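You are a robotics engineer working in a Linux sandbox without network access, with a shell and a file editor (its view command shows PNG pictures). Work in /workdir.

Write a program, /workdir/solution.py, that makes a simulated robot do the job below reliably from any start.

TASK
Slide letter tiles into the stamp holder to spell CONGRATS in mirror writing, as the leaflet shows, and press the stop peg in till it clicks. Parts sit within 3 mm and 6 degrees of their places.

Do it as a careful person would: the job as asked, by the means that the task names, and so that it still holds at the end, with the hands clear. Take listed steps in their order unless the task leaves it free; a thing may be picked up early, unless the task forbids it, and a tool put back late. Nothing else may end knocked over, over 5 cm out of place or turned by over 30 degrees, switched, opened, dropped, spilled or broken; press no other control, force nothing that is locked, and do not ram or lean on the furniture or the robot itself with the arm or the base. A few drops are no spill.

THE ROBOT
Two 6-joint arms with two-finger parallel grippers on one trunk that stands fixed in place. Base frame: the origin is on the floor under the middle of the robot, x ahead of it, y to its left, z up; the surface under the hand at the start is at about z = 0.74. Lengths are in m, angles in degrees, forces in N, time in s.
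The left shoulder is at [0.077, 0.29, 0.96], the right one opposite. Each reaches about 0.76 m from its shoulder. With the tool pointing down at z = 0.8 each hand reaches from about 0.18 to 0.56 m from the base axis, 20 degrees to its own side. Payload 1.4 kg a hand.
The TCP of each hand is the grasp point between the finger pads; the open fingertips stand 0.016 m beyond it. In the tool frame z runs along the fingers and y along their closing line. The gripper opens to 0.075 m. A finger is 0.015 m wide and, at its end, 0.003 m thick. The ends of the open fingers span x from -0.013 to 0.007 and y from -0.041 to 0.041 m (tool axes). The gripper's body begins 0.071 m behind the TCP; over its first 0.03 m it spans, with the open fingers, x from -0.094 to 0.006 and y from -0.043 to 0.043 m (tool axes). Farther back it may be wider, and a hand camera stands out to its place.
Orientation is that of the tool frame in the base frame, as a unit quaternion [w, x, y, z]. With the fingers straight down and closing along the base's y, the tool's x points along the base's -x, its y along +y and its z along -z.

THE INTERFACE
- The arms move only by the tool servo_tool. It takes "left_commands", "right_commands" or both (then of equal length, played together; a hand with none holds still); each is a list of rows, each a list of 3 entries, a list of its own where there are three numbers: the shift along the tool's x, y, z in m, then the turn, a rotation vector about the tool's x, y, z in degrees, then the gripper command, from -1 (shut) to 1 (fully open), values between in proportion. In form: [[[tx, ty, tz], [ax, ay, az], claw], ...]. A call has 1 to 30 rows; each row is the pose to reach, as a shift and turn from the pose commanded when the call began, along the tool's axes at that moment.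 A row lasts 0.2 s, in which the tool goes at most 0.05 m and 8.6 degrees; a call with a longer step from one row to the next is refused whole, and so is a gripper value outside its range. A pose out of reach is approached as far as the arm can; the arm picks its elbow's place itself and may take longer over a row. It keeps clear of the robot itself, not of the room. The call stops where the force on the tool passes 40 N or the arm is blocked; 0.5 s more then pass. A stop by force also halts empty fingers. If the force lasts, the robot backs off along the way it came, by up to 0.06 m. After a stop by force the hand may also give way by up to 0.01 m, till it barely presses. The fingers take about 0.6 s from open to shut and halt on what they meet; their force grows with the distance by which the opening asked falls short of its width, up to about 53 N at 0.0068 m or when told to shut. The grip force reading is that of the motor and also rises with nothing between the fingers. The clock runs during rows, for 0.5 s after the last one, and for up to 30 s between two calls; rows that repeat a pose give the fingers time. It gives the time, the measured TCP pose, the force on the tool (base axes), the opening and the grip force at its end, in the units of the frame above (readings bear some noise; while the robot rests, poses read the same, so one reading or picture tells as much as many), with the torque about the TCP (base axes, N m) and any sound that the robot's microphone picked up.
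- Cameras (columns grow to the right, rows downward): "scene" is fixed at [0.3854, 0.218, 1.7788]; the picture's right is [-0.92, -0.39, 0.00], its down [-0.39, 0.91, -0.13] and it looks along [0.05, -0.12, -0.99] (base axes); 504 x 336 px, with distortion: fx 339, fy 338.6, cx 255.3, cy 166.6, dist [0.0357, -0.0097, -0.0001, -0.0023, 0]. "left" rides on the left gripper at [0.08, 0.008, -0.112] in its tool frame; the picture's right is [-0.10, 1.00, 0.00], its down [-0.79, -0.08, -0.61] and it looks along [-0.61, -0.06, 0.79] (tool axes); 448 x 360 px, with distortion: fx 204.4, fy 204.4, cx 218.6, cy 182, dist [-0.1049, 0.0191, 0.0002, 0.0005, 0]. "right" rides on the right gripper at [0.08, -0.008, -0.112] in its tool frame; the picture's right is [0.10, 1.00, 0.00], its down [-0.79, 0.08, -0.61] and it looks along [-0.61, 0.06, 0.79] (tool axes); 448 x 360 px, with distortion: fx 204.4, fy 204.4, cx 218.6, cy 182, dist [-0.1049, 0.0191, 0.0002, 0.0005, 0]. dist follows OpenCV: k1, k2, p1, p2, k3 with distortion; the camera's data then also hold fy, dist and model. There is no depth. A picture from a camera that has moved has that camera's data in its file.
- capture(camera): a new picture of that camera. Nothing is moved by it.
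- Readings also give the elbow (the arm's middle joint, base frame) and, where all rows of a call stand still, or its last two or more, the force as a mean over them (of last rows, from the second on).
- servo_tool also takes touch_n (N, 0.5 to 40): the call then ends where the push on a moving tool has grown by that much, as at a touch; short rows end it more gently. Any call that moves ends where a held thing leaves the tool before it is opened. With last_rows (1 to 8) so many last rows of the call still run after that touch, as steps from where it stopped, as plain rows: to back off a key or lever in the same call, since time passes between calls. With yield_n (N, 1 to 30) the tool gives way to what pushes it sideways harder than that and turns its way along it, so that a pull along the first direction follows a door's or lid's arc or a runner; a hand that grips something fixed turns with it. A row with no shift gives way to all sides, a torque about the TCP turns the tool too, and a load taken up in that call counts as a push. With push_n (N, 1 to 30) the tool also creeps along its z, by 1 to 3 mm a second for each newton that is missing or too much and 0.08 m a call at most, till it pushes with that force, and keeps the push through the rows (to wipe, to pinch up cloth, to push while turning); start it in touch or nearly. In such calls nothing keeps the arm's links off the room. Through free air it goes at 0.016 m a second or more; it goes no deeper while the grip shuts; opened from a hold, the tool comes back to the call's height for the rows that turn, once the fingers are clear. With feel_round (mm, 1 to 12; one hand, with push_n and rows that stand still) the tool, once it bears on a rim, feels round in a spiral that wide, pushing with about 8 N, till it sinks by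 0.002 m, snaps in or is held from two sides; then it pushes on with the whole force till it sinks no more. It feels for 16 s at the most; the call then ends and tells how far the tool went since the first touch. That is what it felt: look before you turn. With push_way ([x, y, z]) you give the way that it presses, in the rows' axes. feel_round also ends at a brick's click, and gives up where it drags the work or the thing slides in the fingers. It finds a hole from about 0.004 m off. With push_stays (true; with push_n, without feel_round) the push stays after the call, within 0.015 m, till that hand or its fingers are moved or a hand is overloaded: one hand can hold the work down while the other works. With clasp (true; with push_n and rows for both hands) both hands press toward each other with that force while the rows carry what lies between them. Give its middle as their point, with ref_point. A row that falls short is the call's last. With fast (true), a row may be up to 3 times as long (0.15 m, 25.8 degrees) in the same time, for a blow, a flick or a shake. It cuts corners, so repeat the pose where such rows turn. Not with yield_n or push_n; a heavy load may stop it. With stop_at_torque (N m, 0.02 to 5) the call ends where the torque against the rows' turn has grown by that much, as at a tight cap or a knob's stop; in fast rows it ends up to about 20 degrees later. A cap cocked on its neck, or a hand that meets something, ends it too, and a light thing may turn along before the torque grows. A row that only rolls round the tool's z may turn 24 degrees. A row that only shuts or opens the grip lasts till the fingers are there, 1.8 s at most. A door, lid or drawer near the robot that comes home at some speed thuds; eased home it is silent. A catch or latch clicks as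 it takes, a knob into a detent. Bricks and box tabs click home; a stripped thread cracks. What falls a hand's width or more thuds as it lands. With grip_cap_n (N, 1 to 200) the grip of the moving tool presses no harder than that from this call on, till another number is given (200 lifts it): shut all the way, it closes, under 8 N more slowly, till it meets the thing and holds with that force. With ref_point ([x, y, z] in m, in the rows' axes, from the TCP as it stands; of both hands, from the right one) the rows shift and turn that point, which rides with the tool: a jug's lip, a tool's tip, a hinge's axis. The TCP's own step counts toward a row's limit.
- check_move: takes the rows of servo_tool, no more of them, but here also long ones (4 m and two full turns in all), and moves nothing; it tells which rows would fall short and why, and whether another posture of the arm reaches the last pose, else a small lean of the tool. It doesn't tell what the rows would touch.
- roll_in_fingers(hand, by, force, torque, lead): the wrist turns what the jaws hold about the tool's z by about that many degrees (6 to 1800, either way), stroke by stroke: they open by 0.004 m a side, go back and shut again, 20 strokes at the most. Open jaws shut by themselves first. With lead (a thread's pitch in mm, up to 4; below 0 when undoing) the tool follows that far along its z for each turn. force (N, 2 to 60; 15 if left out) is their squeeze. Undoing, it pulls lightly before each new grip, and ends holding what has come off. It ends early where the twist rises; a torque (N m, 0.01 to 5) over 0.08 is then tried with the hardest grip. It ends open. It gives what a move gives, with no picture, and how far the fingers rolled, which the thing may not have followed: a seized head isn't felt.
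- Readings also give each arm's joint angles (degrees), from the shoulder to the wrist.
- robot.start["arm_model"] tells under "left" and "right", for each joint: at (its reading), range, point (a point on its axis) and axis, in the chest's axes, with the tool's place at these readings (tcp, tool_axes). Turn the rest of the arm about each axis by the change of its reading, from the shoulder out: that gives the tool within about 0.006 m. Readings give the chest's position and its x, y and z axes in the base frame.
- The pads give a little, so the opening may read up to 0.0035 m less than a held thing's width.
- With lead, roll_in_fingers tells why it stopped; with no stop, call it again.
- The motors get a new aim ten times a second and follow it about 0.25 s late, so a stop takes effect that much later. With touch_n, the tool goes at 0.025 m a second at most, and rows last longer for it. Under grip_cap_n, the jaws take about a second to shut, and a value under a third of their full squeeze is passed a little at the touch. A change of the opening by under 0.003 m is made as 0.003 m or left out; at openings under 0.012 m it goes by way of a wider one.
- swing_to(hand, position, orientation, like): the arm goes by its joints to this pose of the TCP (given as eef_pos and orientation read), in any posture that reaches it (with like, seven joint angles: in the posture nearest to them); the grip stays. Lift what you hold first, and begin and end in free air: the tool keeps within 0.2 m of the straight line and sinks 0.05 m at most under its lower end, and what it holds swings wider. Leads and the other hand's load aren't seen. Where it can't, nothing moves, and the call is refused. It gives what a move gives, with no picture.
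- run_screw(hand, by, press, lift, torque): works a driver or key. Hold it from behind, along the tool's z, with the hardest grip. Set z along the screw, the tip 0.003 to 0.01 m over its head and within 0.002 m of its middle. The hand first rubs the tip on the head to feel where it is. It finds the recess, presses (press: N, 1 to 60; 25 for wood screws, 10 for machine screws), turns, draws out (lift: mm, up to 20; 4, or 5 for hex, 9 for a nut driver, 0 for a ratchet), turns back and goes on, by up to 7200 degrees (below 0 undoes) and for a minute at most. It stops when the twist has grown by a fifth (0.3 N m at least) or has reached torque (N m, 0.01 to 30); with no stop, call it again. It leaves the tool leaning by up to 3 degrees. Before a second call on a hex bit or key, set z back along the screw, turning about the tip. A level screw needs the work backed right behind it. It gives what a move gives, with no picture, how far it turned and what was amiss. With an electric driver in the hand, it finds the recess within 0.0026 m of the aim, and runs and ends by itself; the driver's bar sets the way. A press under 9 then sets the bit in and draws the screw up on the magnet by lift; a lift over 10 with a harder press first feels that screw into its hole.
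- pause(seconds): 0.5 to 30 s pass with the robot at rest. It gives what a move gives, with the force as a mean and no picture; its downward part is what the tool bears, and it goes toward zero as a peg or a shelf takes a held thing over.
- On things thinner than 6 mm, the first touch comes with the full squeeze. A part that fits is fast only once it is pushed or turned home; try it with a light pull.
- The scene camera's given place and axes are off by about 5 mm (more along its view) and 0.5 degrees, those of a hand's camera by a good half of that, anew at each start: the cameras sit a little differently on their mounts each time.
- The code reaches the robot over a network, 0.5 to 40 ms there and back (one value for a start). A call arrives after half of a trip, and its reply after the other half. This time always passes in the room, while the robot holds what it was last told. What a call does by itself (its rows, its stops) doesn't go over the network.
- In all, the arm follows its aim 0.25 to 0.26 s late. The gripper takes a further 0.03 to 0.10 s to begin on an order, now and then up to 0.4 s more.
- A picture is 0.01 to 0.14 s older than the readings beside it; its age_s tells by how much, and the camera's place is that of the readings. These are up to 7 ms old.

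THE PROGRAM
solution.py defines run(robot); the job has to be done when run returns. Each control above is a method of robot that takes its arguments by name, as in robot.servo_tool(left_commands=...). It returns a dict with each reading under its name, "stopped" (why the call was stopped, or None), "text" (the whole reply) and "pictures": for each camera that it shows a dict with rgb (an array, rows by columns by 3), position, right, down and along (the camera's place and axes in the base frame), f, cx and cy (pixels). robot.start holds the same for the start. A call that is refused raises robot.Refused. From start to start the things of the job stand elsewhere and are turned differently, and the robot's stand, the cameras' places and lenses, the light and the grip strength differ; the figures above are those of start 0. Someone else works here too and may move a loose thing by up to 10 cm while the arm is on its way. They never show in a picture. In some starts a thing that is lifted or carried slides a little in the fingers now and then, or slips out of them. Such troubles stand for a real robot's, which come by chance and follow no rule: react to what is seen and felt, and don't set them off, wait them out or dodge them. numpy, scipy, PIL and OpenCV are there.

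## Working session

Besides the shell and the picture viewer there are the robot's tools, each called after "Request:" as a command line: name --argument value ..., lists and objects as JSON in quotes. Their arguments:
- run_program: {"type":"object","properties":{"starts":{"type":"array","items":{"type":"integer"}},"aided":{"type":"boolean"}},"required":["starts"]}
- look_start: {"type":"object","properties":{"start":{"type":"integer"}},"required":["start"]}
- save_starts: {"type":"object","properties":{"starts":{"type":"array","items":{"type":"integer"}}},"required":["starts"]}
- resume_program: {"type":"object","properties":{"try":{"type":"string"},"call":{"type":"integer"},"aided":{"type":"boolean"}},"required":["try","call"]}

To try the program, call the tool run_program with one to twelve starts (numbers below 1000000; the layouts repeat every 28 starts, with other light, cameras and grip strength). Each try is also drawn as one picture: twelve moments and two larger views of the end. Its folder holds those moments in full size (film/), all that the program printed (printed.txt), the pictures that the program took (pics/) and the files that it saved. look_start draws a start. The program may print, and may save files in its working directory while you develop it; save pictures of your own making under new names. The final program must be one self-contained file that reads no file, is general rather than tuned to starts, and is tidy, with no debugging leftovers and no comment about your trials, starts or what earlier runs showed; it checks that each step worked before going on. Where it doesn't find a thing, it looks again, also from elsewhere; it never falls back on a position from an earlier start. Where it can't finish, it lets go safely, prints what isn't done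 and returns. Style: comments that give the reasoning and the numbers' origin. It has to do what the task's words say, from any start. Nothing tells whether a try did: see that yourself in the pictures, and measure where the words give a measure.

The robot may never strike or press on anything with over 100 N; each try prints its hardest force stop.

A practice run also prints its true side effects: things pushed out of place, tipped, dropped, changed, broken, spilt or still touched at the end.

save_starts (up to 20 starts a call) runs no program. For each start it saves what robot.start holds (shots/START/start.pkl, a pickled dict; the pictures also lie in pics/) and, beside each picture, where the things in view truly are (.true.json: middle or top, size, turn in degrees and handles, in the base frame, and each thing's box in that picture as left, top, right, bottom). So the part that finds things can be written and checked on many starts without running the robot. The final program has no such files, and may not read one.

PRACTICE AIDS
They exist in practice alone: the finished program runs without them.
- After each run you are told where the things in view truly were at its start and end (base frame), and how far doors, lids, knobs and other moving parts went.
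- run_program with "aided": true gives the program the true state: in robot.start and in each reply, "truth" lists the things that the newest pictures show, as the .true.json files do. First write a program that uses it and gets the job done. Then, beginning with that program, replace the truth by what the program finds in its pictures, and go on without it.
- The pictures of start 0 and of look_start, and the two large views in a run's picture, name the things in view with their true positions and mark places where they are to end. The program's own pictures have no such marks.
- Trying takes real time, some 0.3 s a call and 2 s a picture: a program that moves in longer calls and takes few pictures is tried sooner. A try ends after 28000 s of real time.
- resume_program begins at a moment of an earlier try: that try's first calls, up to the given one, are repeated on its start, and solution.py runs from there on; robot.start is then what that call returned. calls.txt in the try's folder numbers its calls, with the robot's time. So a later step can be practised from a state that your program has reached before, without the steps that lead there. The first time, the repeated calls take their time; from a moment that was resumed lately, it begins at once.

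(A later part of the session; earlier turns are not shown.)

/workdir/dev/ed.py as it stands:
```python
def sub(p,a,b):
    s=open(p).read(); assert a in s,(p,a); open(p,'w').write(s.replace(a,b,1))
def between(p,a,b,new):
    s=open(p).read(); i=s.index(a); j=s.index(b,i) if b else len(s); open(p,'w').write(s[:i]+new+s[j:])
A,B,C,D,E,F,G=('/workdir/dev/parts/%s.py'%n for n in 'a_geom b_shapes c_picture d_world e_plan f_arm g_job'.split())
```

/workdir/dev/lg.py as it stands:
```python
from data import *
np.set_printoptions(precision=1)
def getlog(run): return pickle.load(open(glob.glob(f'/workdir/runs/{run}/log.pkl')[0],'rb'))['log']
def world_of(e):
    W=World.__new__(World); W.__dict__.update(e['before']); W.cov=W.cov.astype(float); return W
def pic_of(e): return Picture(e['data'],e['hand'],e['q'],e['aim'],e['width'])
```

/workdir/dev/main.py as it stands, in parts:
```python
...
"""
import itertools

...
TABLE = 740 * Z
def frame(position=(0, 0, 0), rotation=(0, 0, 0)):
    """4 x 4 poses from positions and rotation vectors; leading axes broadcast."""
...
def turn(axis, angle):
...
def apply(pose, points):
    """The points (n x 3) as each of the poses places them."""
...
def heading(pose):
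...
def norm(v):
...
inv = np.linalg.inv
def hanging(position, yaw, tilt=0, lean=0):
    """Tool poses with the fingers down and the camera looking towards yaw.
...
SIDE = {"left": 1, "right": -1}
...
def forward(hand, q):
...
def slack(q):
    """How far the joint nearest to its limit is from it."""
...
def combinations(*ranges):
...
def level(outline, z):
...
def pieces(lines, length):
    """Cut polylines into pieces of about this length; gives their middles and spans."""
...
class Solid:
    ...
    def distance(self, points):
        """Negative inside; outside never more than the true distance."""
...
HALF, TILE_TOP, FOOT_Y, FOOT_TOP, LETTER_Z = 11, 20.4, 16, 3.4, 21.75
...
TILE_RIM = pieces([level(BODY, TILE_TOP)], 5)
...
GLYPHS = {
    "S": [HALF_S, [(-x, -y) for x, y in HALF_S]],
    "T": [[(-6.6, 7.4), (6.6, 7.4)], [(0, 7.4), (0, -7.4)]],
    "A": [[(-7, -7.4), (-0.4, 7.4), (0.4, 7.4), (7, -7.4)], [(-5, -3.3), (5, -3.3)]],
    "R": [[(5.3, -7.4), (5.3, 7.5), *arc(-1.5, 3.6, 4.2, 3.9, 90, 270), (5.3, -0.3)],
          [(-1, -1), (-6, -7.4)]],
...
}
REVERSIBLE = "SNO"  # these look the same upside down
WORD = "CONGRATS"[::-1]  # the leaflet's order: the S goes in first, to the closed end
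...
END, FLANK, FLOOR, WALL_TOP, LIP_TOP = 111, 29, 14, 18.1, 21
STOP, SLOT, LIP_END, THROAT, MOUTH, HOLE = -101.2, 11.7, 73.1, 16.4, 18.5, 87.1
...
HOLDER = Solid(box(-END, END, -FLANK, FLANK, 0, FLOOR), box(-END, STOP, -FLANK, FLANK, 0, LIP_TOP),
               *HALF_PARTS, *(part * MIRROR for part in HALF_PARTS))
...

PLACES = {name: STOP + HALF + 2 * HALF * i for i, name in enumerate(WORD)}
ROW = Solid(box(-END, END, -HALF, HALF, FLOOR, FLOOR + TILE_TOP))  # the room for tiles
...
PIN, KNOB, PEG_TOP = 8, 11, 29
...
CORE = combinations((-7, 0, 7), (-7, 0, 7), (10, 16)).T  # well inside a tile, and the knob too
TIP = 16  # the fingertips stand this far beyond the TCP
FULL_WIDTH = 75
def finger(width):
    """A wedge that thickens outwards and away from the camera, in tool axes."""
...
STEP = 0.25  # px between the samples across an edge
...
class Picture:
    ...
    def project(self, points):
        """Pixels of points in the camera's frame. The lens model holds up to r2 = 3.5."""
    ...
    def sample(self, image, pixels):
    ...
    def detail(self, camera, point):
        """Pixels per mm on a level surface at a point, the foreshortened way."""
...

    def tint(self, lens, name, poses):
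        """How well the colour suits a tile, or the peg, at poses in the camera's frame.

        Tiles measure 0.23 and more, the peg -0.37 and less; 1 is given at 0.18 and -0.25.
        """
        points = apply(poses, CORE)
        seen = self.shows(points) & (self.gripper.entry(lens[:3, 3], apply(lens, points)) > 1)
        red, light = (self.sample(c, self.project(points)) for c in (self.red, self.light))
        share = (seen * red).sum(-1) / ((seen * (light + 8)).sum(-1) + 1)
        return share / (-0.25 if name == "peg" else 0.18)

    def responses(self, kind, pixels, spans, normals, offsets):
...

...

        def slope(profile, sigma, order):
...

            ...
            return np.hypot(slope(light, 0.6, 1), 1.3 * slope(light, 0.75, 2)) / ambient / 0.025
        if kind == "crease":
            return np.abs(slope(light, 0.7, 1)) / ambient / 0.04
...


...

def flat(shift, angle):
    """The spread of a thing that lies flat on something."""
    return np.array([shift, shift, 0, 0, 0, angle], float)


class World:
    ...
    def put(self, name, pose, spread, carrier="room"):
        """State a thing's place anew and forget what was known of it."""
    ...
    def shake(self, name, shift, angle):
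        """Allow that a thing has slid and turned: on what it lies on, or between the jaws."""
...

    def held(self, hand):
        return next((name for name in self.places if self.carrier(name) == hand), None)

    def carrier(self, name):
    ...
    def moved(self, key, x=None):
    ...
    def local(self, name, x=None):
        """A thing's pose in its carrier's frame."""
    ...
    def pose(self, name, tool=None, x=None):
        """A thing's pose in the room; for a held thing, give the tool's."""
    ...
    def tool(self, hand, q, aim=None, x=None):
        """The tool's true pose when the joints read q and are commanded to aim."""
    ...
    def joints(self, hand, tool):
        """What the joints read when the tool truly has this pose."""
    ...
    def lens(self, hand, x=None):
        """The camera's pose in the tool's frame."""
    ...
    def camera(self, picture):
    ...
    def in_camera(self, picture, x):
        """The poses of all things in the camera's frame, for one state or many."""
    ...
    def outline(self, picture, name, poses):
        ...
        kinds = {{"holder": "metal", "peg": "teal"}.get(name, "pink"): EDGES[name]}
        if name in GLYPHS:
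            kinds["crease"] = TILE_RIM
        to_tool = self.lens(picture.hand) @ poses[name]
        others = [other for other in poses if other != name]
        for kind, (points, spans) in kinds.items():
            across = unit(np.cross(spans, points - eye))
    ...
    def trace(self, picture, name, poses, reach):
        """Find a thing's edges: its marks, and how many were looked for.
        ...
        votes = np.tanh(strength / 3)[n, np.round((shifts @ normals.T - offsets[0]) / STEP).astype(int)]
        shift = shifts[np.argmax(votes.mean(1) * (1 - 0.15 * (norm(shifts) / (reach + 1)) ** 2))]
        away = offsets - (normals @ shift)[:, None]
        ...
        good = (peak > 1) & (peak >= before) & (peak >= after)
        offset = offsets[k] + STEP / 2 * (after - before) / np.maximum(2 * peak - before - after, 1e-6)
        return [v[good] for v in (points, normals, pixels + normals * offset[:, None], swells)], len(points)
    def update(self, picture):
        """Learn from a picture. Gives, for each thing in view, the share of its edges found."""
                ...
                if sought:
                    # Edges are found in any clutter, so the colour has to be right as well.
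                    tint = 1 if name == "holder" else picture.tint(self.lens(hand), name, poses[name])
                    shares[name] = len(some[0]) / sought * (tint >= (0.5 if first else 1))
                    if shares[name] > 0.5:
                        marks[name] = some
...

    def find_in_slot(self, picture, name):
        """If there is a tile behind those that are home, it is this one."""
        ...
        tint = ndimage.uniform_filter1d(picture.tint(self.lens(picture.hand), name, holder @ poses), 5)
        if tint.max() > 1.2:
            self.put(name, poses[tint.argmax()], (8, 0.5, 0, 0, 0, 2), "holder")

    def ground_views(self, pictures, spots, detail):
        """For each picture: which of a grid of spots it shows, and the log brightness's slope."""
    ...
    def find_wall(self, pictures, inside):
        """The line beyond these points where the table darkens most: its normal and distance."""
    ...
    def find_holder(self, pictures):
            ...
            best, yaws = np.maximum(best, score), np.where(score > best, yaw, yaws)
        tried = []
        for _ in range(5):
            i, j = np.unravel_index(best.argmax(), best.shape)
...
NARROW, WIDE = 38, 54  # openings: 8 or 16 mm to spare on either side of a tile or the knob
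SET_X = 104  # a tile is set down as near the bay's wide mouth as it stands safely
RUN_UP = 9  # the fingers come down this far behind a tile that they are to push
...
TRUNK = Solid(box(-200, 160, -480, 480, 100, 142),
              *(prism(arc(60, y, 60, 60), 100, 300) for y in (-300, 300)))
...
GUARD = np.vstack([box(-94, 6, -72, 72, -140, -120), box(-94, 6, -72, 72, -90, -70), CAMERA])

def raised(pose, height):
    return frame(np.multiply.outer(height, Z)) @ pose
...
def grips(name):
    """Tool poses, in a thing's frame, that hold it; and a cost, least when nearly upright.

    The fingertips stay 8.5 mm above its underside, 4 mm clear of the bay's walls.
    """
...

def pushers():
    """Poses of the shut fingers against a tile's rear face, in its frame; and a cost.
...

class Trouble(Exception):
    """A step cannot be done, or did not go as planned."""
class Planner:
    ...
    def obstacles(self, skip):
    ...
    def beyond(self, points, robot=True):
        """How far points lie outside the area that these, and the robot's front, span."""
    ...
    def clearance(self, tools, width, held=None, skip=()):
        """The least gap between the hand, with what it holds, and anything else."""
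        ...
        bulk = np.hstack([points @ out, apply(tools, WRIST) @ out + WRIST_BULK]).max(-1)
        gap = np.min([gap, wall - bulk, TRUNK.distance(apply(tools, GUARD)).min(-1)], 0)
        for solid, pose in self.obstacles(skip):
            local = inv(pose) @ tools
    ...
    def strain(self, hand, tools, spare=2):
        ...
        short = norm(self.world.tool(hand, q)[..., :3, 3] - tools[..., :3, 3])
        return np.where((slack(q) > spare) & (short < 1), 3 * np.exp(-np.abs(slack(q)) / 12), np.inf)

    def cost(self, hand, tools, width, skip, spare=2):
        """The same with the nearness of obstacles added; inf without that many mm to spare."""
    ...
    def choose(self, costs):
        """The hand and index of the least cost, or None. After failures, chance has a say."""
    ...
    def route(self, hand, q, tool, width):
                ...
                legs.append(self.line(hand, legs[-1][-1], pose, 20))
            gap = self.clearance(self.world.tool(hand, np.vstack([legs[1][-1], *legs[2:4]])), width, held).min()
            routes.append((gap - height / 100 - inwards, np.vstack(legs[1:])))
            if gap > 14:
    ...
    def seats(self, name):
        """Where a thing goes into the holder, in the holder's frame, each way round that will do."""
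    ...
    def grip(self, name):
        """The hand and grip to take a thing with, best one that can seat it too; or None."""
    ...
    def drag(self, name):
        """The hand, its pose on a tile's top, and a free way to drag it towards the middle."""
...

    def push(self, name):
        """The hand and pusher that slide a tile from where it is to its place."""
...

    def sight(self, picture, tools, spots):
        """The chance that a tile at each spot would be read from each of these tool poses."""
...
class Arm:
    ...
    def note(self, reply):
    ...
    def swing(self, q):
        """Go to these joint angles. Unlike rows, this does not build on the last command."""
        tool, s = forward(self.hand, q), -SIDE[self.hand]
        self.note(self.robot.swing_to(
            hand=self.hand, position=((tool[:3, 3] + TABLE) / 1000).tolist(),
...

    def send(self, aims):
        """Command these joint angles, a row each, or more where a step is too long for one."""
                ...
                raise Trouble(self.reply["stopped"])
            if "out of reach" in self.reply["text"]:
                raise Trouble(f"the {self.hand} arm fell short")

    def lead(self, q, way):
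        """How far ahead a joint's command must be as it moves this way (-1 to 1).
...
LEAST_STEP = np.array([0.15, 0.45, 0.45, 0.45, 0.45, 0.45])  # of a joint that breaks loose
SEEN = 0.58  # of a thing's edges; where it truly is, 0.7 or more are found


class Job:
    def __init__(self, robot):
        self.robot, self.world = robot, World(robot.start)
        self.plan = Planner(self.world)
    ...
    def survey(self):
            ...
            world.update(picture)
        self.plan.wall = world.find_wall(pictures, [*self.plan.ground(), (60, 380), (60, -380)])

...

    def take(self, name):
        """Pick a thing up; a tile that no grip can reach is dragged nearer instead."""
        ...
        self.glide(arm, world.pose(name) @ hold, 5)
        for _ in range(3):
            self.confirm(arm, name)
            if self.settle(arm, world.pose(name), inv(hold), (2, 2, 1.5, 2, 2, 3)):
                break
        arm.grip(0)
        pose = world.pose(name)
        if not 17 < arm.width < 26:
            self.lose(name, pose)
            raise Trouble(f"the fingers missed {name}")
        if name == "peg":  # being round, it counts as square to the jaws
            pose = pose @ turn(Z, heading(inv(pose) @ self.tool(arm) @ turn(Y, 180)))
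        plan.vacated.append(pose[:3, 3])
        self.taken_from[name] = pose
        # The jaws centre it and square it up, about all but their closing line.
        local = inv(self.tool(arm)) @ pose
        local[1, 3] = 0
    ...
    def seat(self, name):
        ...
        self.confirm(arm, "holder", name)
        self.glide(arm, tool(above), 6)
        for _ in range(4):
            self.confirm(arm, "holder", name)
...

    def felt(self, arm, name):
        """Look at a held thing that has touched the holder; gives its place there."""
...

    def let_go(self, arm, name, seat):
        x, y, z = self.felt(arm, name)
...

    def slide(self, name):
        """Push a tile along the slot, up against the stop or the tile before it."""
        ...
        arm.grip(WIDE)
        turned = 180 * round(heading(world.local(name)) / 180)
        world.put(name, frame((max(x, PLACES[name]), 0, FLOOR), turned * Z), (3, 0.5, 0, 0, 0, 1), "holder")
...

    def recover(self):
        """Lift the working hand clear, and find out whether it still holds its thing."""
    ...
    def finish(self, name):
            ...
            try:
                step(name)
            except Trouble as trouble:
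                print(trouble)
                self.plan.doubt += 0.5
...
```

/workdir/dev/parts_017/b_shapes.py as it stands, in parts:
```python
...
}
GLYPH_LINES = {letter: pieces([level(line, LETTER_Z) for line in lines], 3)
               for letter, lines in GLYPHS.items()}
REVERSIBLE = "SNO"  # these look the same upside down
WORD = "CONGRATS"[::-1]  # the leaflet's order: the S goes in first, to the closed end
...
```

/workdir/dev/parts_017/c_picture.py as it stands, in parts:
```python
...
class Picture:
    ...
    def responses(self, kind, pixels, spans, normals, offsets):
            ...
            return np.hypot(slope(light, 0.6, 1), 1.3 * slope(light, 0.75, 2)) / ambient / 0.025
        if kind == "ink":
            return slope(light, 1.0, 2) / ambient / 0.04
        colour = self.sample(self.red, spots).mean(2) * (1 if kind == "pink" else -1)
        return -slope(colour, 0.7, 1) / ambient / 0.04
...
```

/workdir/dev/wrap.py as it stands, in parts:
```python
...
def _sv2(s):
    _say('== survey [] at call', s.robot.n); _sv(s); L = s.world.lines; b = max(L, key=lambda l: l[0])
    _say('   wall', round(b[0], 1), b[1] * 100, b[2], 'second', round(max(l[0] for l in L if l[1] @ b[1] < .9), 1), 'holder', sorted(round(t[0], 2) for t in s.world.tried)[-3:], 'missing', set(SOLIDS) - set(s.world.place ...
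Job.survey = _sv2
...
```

View /workdir/dev/m.png

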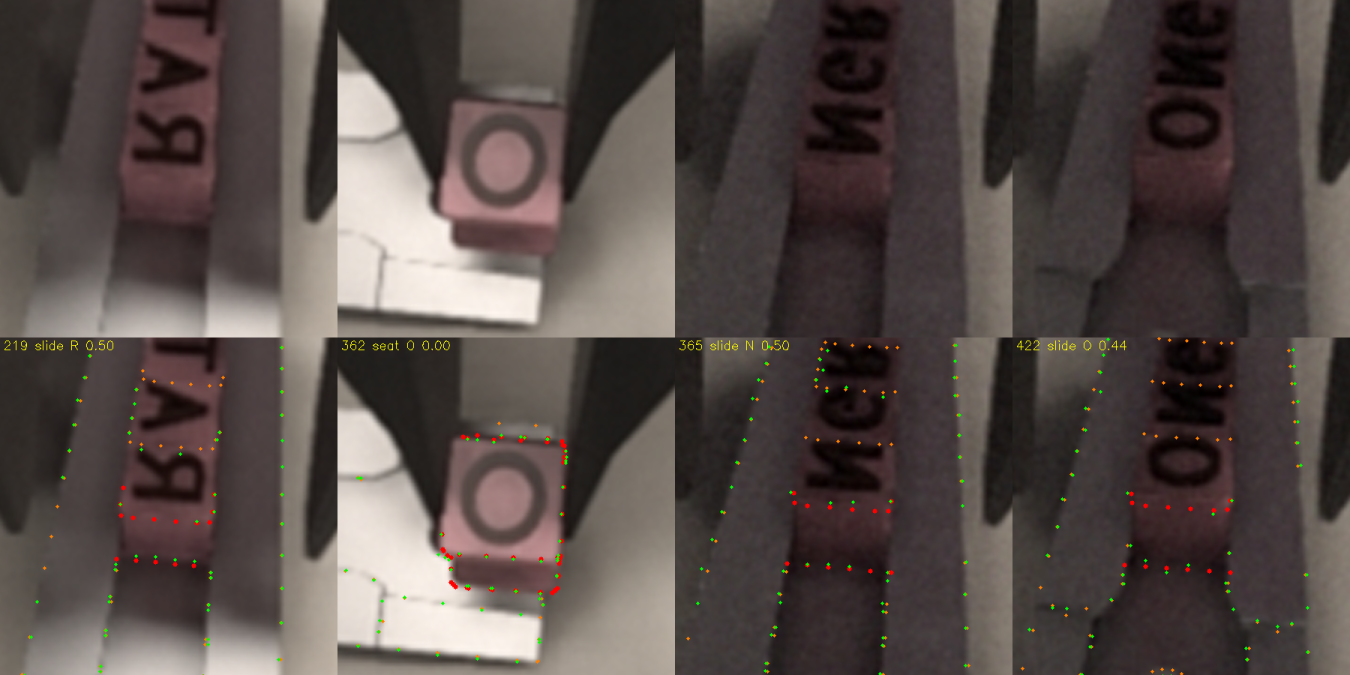

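```bash
cd /workdir/dev; python - <<'EOF'
from ed import *
sub(B,"REVERSIBLE =","GLYPH_LINES = {letter: pieces([level(line, LETTER_Z) for line in lines], 3)\n               for letter, lines in GLYPHS.items()}\nREVERSIBLE =")
sub(C,'        if kind == "crease":','        if kind == "ink":\n            return slope(light, 1.0, 2) / ambient / 0.04\n        if kind == "crease":')
sub(C,"Tiles measure 0.23 and more, the peg -0.37 and less; 1 is given at 0.18 and -0.25.","Tiles measure 0.3, half of that in glare, and the peg -0.5; 1 is given at 0.13 and -0.2.")
sub(C,'-0.25 if name == "peg" else 0.18','-0.2 if name == "peg" else 0.13')
sub(D,"tint.max() > 1.2","tint.max() > 1.6")
sub(D,'''        if name in GLYPHS:
            kinds["crease"] = TILE_RIM
''','''        if name in GLYPHS:
            # Seen close and from low down, the raised letter's flanks mislead; the top's rim doesn't.
            low = norm(eye) < 170 and eye[2] - TILE_TOP < 0.65 * norm(eye - TILE_TOP * Z)
            kinds.update({"crease": TILE_RIM} if low else {"ink": GLYPH_LINES[name]})
''')
sub(D,'''        shift = shifts[np.argmax(votes.mean(1) * (1 - 0.15''','''        votes = votes @ (1 / ((normals @ normals.T) ** 4).sum(1))  # each direction counts alike
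        shift = shifts[np.argmax(votes * (1 - 0.15''')
EOF
cat > t18.py <<'EOF'
from t13 import *
runs=['018_start%d'%s for s in (1,2,9,12,16,22)]
R={}
for r,e in cases(runs):
    W=world_of(e); n=e['name']
    if n not in W.places: continue
    P=pic_of(e); sh=W.update(P); poses=W.in_camera(P,W.x)
    if n not in poses: continue
    E=inv(W.pose('holder'))@W.pose(n,W.tool(P.hand,P.q,P.aim)); h,t=e['T']['holder'],e['T'][n]; tr=apply(turn(Z,-h[1]),(t[0]-h[0]*(1,1,0))[None])[0]
    d=apply(E,np.array([[0,0,12.]]))[0]-tr
    k=(e['where'],W.carrier(n) if W.carrier(n) not in SIDE else 'hand'); v=[*d,100*sh.get(n,-1),10*P.tint(W.lens(P.hand),n,poses[n]),100*sh.get('holder',1)]
    if r[-1]!='9' or e['n']<150: R.setdefault(k,[]).append(v)
    if v[3]<65: print(r,e['n'],k,np.array(v))
for k,v in R.items():
    v=np.array(v); print(k,len(v),'mean',v.mean(0)[:3],'sd',v.std(0)[:3],'share',np.percentile(v[:,3],[0,10,50]),'tint',np.percentile(v[:,4],[0,10,50]),'holder',np.percentile(v[:,5],[0,10,50]))
EOF
python t18.py; grep -hB1 -E "let_go . . w2" ../runs/018*/trace.txt | grep -v '^--' | sed 's/.*est \[//; s/\].*true \[/ /; s/\].*//' | awk 'NR%2{a=$1;b=$2;c=$3;t=$8;next}{printf "(%.1f %.1f|%.1f %.1f z%.1f) ", b,$2,t,$8,$3}'
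```

```text
018_start1 238 ('slide', 'holder') [ 6.4  0.  -0.  16.7 25.6 99.1]
018_start9 291 ('slide', 'holder') [ 9.   1.   0.  30.8 24.2 98.1]
018_start9 310 ('slide', 'holder') [ 6.3  0.7  0.  59.3 26.2 81. ]
018_start9 458 ('slide', 'holder') [ 2.8  1.6  0.  53.3 24.  66.1]
018_start16 313 ('take', 'room') [68.3  6.3  0.   0.   1.1 75. ]
('take', 'room') 102 mean [0.  0.5 0. ] sd [6.9 1.3 0. ] share [ 0.  90.2 98.3] tint [ 1.1 20.2 23.4] holder [ 61.3  75.8 100. ]
('take', 'hand') 38 mean [-0.7  0.6  0.6] sd [1.1 1.4 0.9] share [85.3 88.7 95.6] tint [14.  20.8 23. ] holder [ 53.7  80.2 100. ]
('seat', 'hand') 107 mean [-0.1  0.2  0.2] sd [0.5 0.8 0.8] share [80.  85.3 93.9] tint [12.4 19.  23. ] holder [71.1 82.5 89.2]
('let_go', 'hand') 33 mean [-0.1  0.4  0.1] sd [0.6 0.8 0.8] share [81.6 85.7 94.7] tint [17.3 20.3 23.9] holder [74.4 84.8 90.2]
('let_go', 'holder') 33 mean [-0.1  0.5 -0.1] sd [0.5 0.7 0.3] share [78.8 91.3 97.9] tint [17.8 22.6 24.2] holder [76.  79.  89.9]
('slide', 'holder') 76 mean [-0.2  0.2 -0. ] sd [1.  0.6 0.2] share [16.7 80.3 92.4] tint [14.7 17.7 25.1] holder [76.9 88.  96.1]
('stand_down', 'hand') 4 mean [-0.2 -0.4 -0. ] sd [0.6 1.7 0.4] share [90.3 90.4 95.3] tint [19.5 20.1 22.7] holder [74.2 78.2 92.4]
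('stand_down', 'room') 4 mean [-0.2 -0.1  0. ] sd [0.1 1.5 0. ] share [93.6 93.8 96. ] tint [20.8 21.2 23.3] holder [84.8 85.3 89.5]
(-0.1 0.6|0.0 0.0 z14.8) (0.5 -0.5|0.8 -0.6 z14.2) (-0.2 -0.0|-0.6 -0.5 z14.5) (-0.1 1.3|0.1 0.8 z14.1) (0.1 -1.6|0.0 -1.4 z14.6) (-0.6 -0.6|-0.5 -1.3 z13.8) (-0.5 -0.5|0.5 0.0 z14.8) (-0.5 0.1|0.0 1.4 z14.6) (-0.2 -0.4|0.0 0.0 z13.9) (-0.3 0.2|-1.9 -0.5 z15.0) (-0.4 0.0|-1.9 -0.5 z14.7) (-0.3 -0.2|-1.1 -1.1 z14.6) (-0.5 -0.4|-0.5 -0.2 z14.7) (0.1 1.2|1.4 2.2 z15.0) (0.2 0.6|1.0 0.8 z16.0) (-0.4 -0.2|-0.2 -0.2 z15.2) (0.7 -0.3|-0.4 -1.2 z13.0) (-0.7 -0.5|-0.4 -0.4 z14.9) (-0.3 -0.3|-1.0 -2.0 z14.3) (0.1 -0.3|-0.4 -1.8 z14.0) (0.7 -0.5|-0.4 -1.0 z14.6) (0.1 -0.1|-0.6 -1.4 z13.6) (0.2 0.5|-0.9 -0.2 z13.7) (-0.1 0.0|-1.1 -1.1 z12.8) (-0.3 -0.2|-2.4 -1.1 z12.5) (0.3 -1.3|-2.1 -3.8 z16.7) (0.3 0.1|-1.1 -2.1 z12.7) (-0.3 -0.6|-1.6 -2.4 z13.8) (0.1 -0.5|-0.4 -1.1 z13.4) (-0.2 0.2|-0.4 0.1 z13.8) (-0.2 0.0|-0.4 -0.4 z14.8) (0.6 1.0|0.9 0.2 z14.6) (-0.5 -1.2|-1.3 -2.0 z14.3) (-0.0 -2.0|-0.8 -2.2 z18.4) (0.1 -0.9|-0.1 -0.9 z14.2) (-0.0 0.5|-0.2 -0.1 z13.2) (-0.3 -0.6|-0.9 -0.9 z14.8) 
```

```bash
cd /workdir/dev; python - <<'EOF'
from ed import *
sub(B,"PLACES = {name: STOP + HALF + 2 * HALF * i for i, name in enumerate(WORD)}","PLACES = {name: -90 + 21.9 * i for i, name in enumerate(WORD)}  # shoulder to shoulder")
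sub(C,"given at 0.13","given at 0.12"); sub(C,'else 0.13','else 0.12')
# trace gives found count with the colour test built in
between(D,"    def find_in_slot(","    def ground_views",'''    def try_out(self, name, poses, spread, carrier, pictures):
        """Put a thing at that pose where most of its edges are found; gives their share."""
        shares = []
        for pose in poses:
            self.put(name, pose, spread, carrier)
            traces = [self.trace(p, name, self.in_camera(p, self.x), 3) for p in pictures
                      if p.detail(self.camera(p), self.pose(name)[:3, 3]) > 0.25]
            found = sum(len(marks[0]) for marks, _ in traces if marks)
            shares.append(found / sum(sought + 5 for _, sought in traces) if found else 0)
        self.put(name, poses[np.argmax(shares)], spread, carrier)
        self.tried = shares
        return max(shares)

    def find_in_slot(self, picture, name):
        """Look for a tile along the slot; it stays unknown unless it is found."""
        poses = frame(np.outer(np.arange(PLACES[name], END, 3), X) + FLOOR * Z)
        if self.try_out(name, poses, (2, 0.5, 0, 0, 0, 2), "holder", [picture]) < SEEN:
            del self.places[name]

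''')
between(D,"        tried = []\n",None,'''        poses = []
        for _ in range(5):
            i, j = np.unravel_index(best.argmax(), best.shape)
            best[max(i - 5, 0):i + 6, max(j - 5, 0):j + 6] = -np.inf
            poses += [frame(spots[i + half, j + half] * (1, 1, 0), (yaws[i, j] + flip) * Z)
                      for flip in (0, 180)]
        return self.try_out("holder", poses, flat(4, 2), "room", pictures)


''')
sub(D,'''                    # Edges are found in any clutter, so the colour has to be right as well.
                    tint = 1 if name == "holder" else picture.tint(self.lens(hand), name, poses[name])
                    shares[name] = len(some[0]) / sought * (tint >= (0.5 if first else 1))
''','''                    shares[name] = len(some[0]) / sought
''')
sub(D,"        offset = offsets[k] + STEP / 2",'''        if name != "holder":  # edges are found in any clutter, so the colour must suit as well
            good &= picture.tint(self.lens(picture.hand), name, poses[name], shift) > 1
        offset = offsets[k] + STEP / 2''')
between(C,"    def tint(","        Tiles measure",'''    def tint(self, lens, name, pose, shift):
        """How well the colour suits a tile, or the peg, at a pose shifted by some pixels.

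''')
sub(C,"points = apply(poses, CORE)","points = apply(pose, CORE)")
sub(C,"self.sample(c, self.project(points)) for c in (self.red, self.light))\n        share = (seen * red).sum(-1) / ((seen * (light + 8)).sum(-1) + 1)","self.sample(c, self.project(points[seen]) + shift) for c in (self.red, self.light))\n        share = red.sum() / (np.sum(light + 8) + 1)")
between(G,"SEEN = 0.58","\n\nclass Job","")
sub(D,"\n\ndef flat(","SEEN = 0.58  # of a thing's edges must be found; where it truly is, 0.7 or more are\n\n\ndef flat(")
# trunk by the read pose
sub(E,"        gap = np.min([gap, wall - bulk, TRUNK.distance(apply(tools, GUARD)).min(-1)], 0)\n","        gap = np.minimum(gap, wall - bulk)\n")
sub(E,"def raised(",'''def trunk_gap(hand, q):
    """How far the robot itself takes a hand to be from its body; it goes by the readings."""
    return TRUNK.distance(apply(forward(hand, q), GUARD)).min(-1)


def raised(''')
sub(E,'''        return np.where((slack(q) > spare) & (short < 1), 3 * np.exp(-np.abs(slack(q)) / 12), np.inf)''','''        least = np.minimum(slack(q), trunk_gap(hand, q) - 4)
        return np.where((least > spare) & (short < 1), 3 * np.exp(-np.abs(least) / 12), np.inf)''')
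sub(E,'''            gap = self.clearance(self.world.tool(hand, np.vstack([legs[1][-1], *legs[2:4]])), width, held).min()
''','''            across = np.vstack([legs[1][-1], *legs[2:4]])
            gap = self.clearance(self.world.tool(hand, across), width, held)
            gap = min(gap.min(), trunk_gap(hand, across).min())
''')
between(E,"    def push(","    def sight(",'''    def pushing(self, hand, holder, start, name):
        """The cost of each pusher, for sliding a tile from this x to its place."""
        poses, own = PUSHERS
        ends = [holder @ frame((x, 0, FLOOR)) @ poses for x in (start + RUN_UP, PLACES[name] - 4)]
        return own + np.max([self.cost(hand, end, 0, [name, "holder"]) for end in ends], 0)

    def push(self, name):
        """The hand and pusher that slide a tile from where it is to its place."""
        holder, start = self.world.pose("holder"), self.world.local(name)[0, 3]
        choice = self.choose({hand: self.pushing(hand, holder, start, name) for hand in SIDE})
        if not choice:
            raise Trouble(f"no hand can push {name} home")
        return choice[0], PUSHERS[0][choice[1]]

    def hardship(self, holder):
        """The cost of the hardest part of loading the holder, if it stood at this pose."""
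        costs = [min(self.pushing(hand, holder, SET_X, WORD[0]).min() for hand in SIDE)]
        for name in (WORD[-1], "peg"):
            holds, own = grips(name)
            tools = holder @ self.seats(name)[0] @ holds
            costs.append(min((own + self.cost(hand, tools, NARROW, ["holder"])).min() for hand in SIDE))
        self.costs = costs
        return max(costs)

    def draw(self, home):
        """The hand, grip and goal for drawing an awkward holder to a handier place; or None.

        It stays within 42 mm of its home, as nothing may end over 50 mm out of place.
        """
        now, best = self.world.pose("holder"), None
        least = min(self.hardship(now), 100) - 1
        holds, own = grips("holder")
        others = [apply(pose, solid.corners) for solid, pose in self.obstacles(["holder", *self.world.loaded()])]
        for angle in range(0, 360, 15) if least > 2 else ():
            goal = frame(42 * turn(Z, angle)[:3, 0]) @ home
            on_the_way = frame(np.linspace(0, (goal - now)[:3, 3], 5)[1:]) @ now
            if (HOLDER.distance(apply(inv(on_the_way), np.vstack(others))).min() < 6
                    or self.beyond(apply(goal, HOLDER.corners), False).max() > 20):
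                continue
            hardship = self.hardship(goal)
            if hardship < least:
                choice = self.choose({hand: own + np.max([self.cost(hand, pose @ holds, FULL_WIDTH, ["holder"])
                                                          for pose in (now, goal)], 0) for hand in SIDE})
                if choice:
                    least, best = hardship, (choice[0], holds[choice[1]], goal)
        return best

''')
sub(E,"class Trouble(","PUSHERS = pushers()\n\n\nclass Trouble(")
sub(D,"    def held(self, hand):",'''    def loaded(self):
        return [name for name in self.places if self.carrier(name) == "holder"]

    def held(self, hand):''')
between(E,"    The fingertips stay 8.5","def pushers",'''    The fingertips stay 8.5 mm above its underside, which is 4 mm clear of the bay's walls.
    """
    yaws = range(0, 360, {"peg": 15, "holder": 180}.get(name, 90))
    yaw, tilt, x = combinations(yaws, range(-30, 51, 5), range(-80, 41, 20) if name == "holder" else [0])
    poses = hanging(np.outer(x, X), yaw, tilt) @ frame((0, 0, 6 - TIP))
    lowest = apply(poses, finger(0))[..., 2].min(-1)
    return raised(poses, 8.5 + PIN * (name == "peg") - lowest), ((tilt - 5) / 35) ** 2 + np.abs(x) / 100


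''')
sub(F,'''            if "out of reach" in self.reply["text"]:
                raise Trouble(f"the {self.hand} arm fell short")
''','''            if "out of reach" in self.reply["text"]:
                self.swing(self.q)  # the command is known again; pictures will show the rest
                break
''')
between(F,"        self.note(self.robot.swing_to(","    def send(",'''        with contextlib.suppress(self.robot.Refused):  # then the arm stays as it is
            self.note(self.robot.swing_to(
                hand=self.hand, position=((tool[:3, 3] + TABLE) / 1000).tolist(),
                orientation=np.roll(Rotation.from_matrix(tool[:3, :3]).as_quat(), 1).tolist(),
                like=np.array([s * q[0], q[1], 0, q[2], q[3], s * q[4] + 90, s * q[5]]).tolist()))
            self.aim = q

''')
sub(A,"import itertools","import contextlib\nimport itertools")
between(G,"    def take(","        pose = world.pose(name)\n        if not 17",'''    def clasp(self, arm, name, hold):
        """Bring the open hand round a thing and shut it; False if the thing has been moved."""
        world = self.world
        tool = world.pose(name) @ hold
        self.travel(arm, raised(tool, 30))
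        self.confirm(arm, name)
        now = world.pose(name) @ hold
        if norm((now - tool)[:3, 3]) > 15 or np.isinf(self.plan.cost(arm.hand, now[None], NARROW, [name], 0)):
            return False
        self.settle(arm, raised(world.pose(name), 30) @ frame(hold[0, 3] * X), inv(frame(-hold[0, 3] * X) @ hold), (3, 3, 8, 3, 3, 4))
        self.glide(arm, world.pose(name) @ hold, 5)
        for _ in range(3):
            self.confirm(arm, name)
            if self.settle(arm, world.pose(name) @ frame(hold[0, 3] * X), inv(frame(-hold[0, 3] * X) @ hold), (2, 2, 1.5, 2, 2, 3)):
                break
        arm.grip(0)
        return True

    def draw_holder(self):
        """If the holder stands too far off or too near the wall, draw it along by its flanks."""
        world = self.world
        choice = self.plan.draw(self.home)
        if not choice:
            return
        hand, hold, goal = choice
        arm = self.use(hand)
        arm.opening = FULL_WIDTH
        if not self.clasp(arm, "holder", hold) or abs(arm.width - 2 * FLANK) > 6:
            raise Trouble("the fingers missed the holder")
        # It drags with some 14 N, so the command has to run far ahead of the soft arm.
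        hold = inv(world.pose("holder")) @ self.tool(arm)
        for _ in range(15):
            pose = self.tool(arm) @ inv(hold)
            if norm((pose - goal)[:2, 3]) < 4:
                break
            arm.send([arm.aim + (world.joints(hand, goal @ hold) - arm.q) / 2] * 2)
        arm.send(np.linspace(arm.aim, arm.q, 4))
        arm.grip(FULL_WIDTH)
        world.put("holder", frame((*pose[:2, 3], 0), heading(pose) * Z), flat(4, 2))
        self.rise(arm, 35)
        self.confirm(arm, "holder")

    def take(self, name):
        """Pick a thing up; a tile that no grip can reach is dragged nearer instead."""
        world, plan = self.world, self.plan
        choice = plan.grip(name)
        if not choice:
            return self.drag(name)
        arm, hold = self.use(choice[0]), choice[1]
        roomy = plan.clearance((world.pose(name) @ hold)[None], WIDE + 8, skip=[name])[0] > 3
        arm.opening = WIDE if roomy else NARROW
        if not self.clasp(arm, name, hold):
            return None
''')
sub(G,'''        self.settle(arm, raised(world.pose(name), 30) @ frame(hold[0, 3] * X), inv(frame(-hold[0, 3] * X) @ hold), (3, 3, 8, 3, 3, 4))
''','''        foot = frame((*hold[:2, 3], 0))  # the part of it under the hand
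        self.settle(arm, raised(world.pose(name), 30) @ foot, inv(hold) @ foot, (3, 3, 8, 3, 3, 4))
''')
sub(G,"world.pose(name) @ frame(hold[0, 3] * X), inv(frame(-hold[0, 3] * X) @ hold), (2","world.pose(name) @ foot, inv(hold) @ foot, (2")
sub(G,"        self.plan.wall = world.find_wall(",'        self.home = world.pose("holder")\n        self.plan.wall = world.find_wall(')
between(G,"        self.glide(arm, tool(above), 6)\n","    def felt(",'''        for _ in range(3):
            self.glide(arm, tool(above), 6)
            for _ in range(4):
                self.confirm(arm, "holder", name)
                if self.settle(arm, goal(above), world.local(name), tolerance):
                    break
            self.glide(arm, tool(PIN - 5 if name == "peg" else -2), 3)
            x, y, z = self.felt(arm, name)
            if name == "peg" and np.hypot(x - HOLE, y) < 1.8:
                return self.lock(arm, name)
            if name != "peg" and z < WALL_TOP - 1.5 and x < END - 2 and abs(y) < 3.5:
                return self.let_go(arm, name, frame((x - SET_X) * X) @ seat, (1.5, 0.7, 0, 0, 0, 2))
        raise Trouble(f"{name} did not go into its seat")

''')
between(G,"    def let_go(","    def slide(",'''    def let_go(self, arm, name, pose, spread):
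        """Leave a thing at a pose in the holder."""
        arm.grip(NARROW)
        self.world.put(name, pose, spread, "holder")
        self.rise(arm)
        self.confirm(arm, name)

    def lock(self, arm, name):
        """Press the peg, which stands in its hole, ever harder till it clicks."""
        for force in range(6, 39, 3):
            self.press(arm, self.world.local(name), -force * Z)
            if arm.heard:
                break
        clicked = arm.heard
        self.press(arm, self.world.local(name), 0 * Z)
        self.felt(arm, name)
        self.let_go(arm, name, frame((HOLE, 0, FLOOR - PIN)), (0.2, 0.2, 3, 0, 0, 0))
        if not clicked:
            raise Trouble("the peg did not click")
        self.done.add(name)

''')
between(G,"        turned = 180 * round(","    def recover(",'''        turned = 180 * round(heading(world.local(name)) / 180) * Z
        world.put(name, frame((max(x, PLACES[name]), 0, FLOOR), turned), (3, 0.5, 0, 0, 0, 1), "holder")
        world.shake("holder", 1, 0.5)
        self.confirm(arm, "holder", name)
        x = world.local(name)[0, 3]
        if x > LIP_END + HALF - 2:
            self.jammed = name
        if x > PLACES[name] + 2:
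            raise Trouble(f"{name} stopped short of its place")
        # From now on its letter helps to place the holder.
        world.put(name, frame((PLACES[name], 0, FLOOR), turned), (0.5, 0.5, 0, 0, 0, 0.5), "holder")
        self.done.add(name)

''')
sub(G,'''            try:
                step(name)
''','''            try:
                if not self.handy:
                    self.draw_holder()
                    self.handy = True
                step(name)
''')
sub(G,'self.home = world.pose("holder")','self.home, self.handy = world.pose("holder"), False')
sub('wrap.py',"sorted(round(t[0], 2) for t in s.world.tried)[-3:]","np.sort(s.world.tried)[-3:] * 100")
EOF
cat > t19.py <<'EOF'
from t9 import *
for s in range(28):
    W,T,P=true_world(s); t0=time.time(); P.hardship(T['holder']); print(s,np.array(P.costs),end='; ')
    d=P.draw(T['holder'])
    if d: P.hardship(d[2]); print('\n   DRAW',d[0],d[1][:3,3],(d[2]-T['holder'])[:2,3],np.array(P.costs),round(time.time()-t0))
EOF
python t19.py; python t18.py | tail -8 | cut -c1-140
```

```text
0 [0.23 0.19 0.15]; 1 [0.63 0.13 0.08]; 2 [0.55 0.07 0.06]; 3 [0.42 0.39 0.27]; 4 [0.53 0.12 0.15]; 5 [0.5  0.16 0.16]; 6 [0.88 0.11 0.12]; 7 [ inf  inf 2.47]; 
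   DRAW left [-25.     0.    25.36] [-42.   0.] [4.22 1.85 1.51] 1
8 [0.93 0.07 0.06]; 9 [0.55 0.06 0.07]; 10 [0.24 0.13 0.1 ]; 11 [0.43 0.22 0.19]; 12 [2.35 0.99 0.42]; 13 [0.52 0.11 0.09]; 14 [0.31 0.06 0.06]; 15 [0.53 0.08 0.09]; 16 [0.63 0.13 0.15]; 17 [0.45 0.06 0.06]; 18 [0.4  0.08 0.09]; 19 [0.52 0.07 0.07]; 20 [0.48 0.15 0.15]; 21 [0.66 0.06 0.06]; 22 [4.28 1.21 0.7 ]; 
   DRAW left [-1.74  0.   25.3 ] [ 10.87 -40.57] [1.48 0.68 0.41] 1
23 [0.4  0.11 0.13]; 24 [0.45 0.12 0.13]; 25 [0.53 0.07 0.07]; 26 [0.4  0.06 0.06]; 27 [0.3  0.09 0.09]; Traceback (most recent call last):
  File "/workdir/dev/t18.py", line 11, in <module>
    k=(e['where'],W.carrier(n) if W.carrier(n) not in SIDE else 'hand'); v=[*d,100*sh.get(n,-1),10*P.tint(W.lens(P.hand),n,poses[n]),100*sh.get('holder',1)]
                                                                                                   ~~~~~~^^^^^^^^^^^^^^^^^^^^^^^^^^^
TypeError: Picture.tint() missing 1 required positional argument: 'shift'
```

```bash
cd /workdir && ls && ls dev dev/parts && wc -l dev/parts/*.py && cat dev/mk.sh dev/sm.sh dev/ed.py
```

```text
dev
pics
runs
shots
solution.py
start0
dev:
__pycache__
build.py
cal1.py
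cal2.py
cal3.py
cal4.py
crop.py
data.py
ed.py
fit_006_start8.pkl
fit_007_start0.pkl
fit_007_start24.pkl
fit_007_start27.pkl
fit_007_start5.pkl
fit_009_start8.pkl
glyph.pkl
glyph.py
grip.py
hold1.py
kdata.pkl
kin.py
lay.py
lay2.py
lay3.py
lg.py
m.png
main.py
mk.sh
mont.py
ov.py
ov0.png
ov16.png
parts
parts_017
pb.py
res.pkl
show.py
sm.sh
st1.py
st2.py
st3.py
sv.py
t1.py
t10.py
t11.py
t12.py
t13.py
t14.py
t15.py
t16.py
t17.py
t18.py
t19.py
t2.py
t3.py
t4.py
t5.py
t6.py
t7.py
t8.py
t9.py
vis.py
wrap.py

dev/parts:
__pycache__
a_geom.py
b_shapes.py
c_picture.py
d_world.py
e_plan.py
f_arm.py
g_job.py
  158 dev/parts/a_geom.py
  155 dev/parts/b_shapes.py
  160 dev/parts/c_picture.py
  373 dev/parts/d_world.py
  292 dev/parts/e_plan.py
   68 dev/parts/f_arm.py
  407 dev/parts/g_job.py
 1613 total
#!/bin/sh
cd /workdir; python dev/build.py; cat dev/main.py dev/wrap.py > solution.py; python -c "import ast;ast.parse(open('solution.py').read())" && python -c "import solution" 
#!/bin/sh
# summary of runs: troubles with the snap before each
for r in /workdir/runs/$1*; do echo "#### ${r##*/} $(grep '^==' $r/trace.txt | sed "s/== //; s/ at call.*//; s/[][']//g" | awk '{k=substr($1,1,2); if($2!=p){printf " %s:",$2;p=$2}; if(k=="ta")k="t"; if($1=="seat")k="s"; if(k=="sl")k="p"; printf "%s,", k}')"; grep -v '^==' $r/trace.txt | awk '/^!!/{print substr(prev,1,150) " <<" substr($0,11,40)} /^  call|Error|^cpu|^end|Refused|wall/{if(!/^!!/)print substr($0,1,170)} /^ *[0-9]/{prev=$0; sub(/ F \[.*/,"",prev); gsub(/  +/," ",prev)}'; done
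def sub(p,a,b):
    s=open(p).read(); assert a in s,(p,a); open(p,'w').write(s.replace(a,b,1))
def between(p,a,b,new):
    s=open(p).read(); i=s.index(a); j=s.index(b,i) if b else len(s); open(p,'w').write(s[:i]+new+s[j:])
A,B,C,D,E,F,G=('/workdir/dev/parts/%s.py'%n for n in 'a_geom b_shapes c_picture d_world e_plan f_arm g_job'.split())
```

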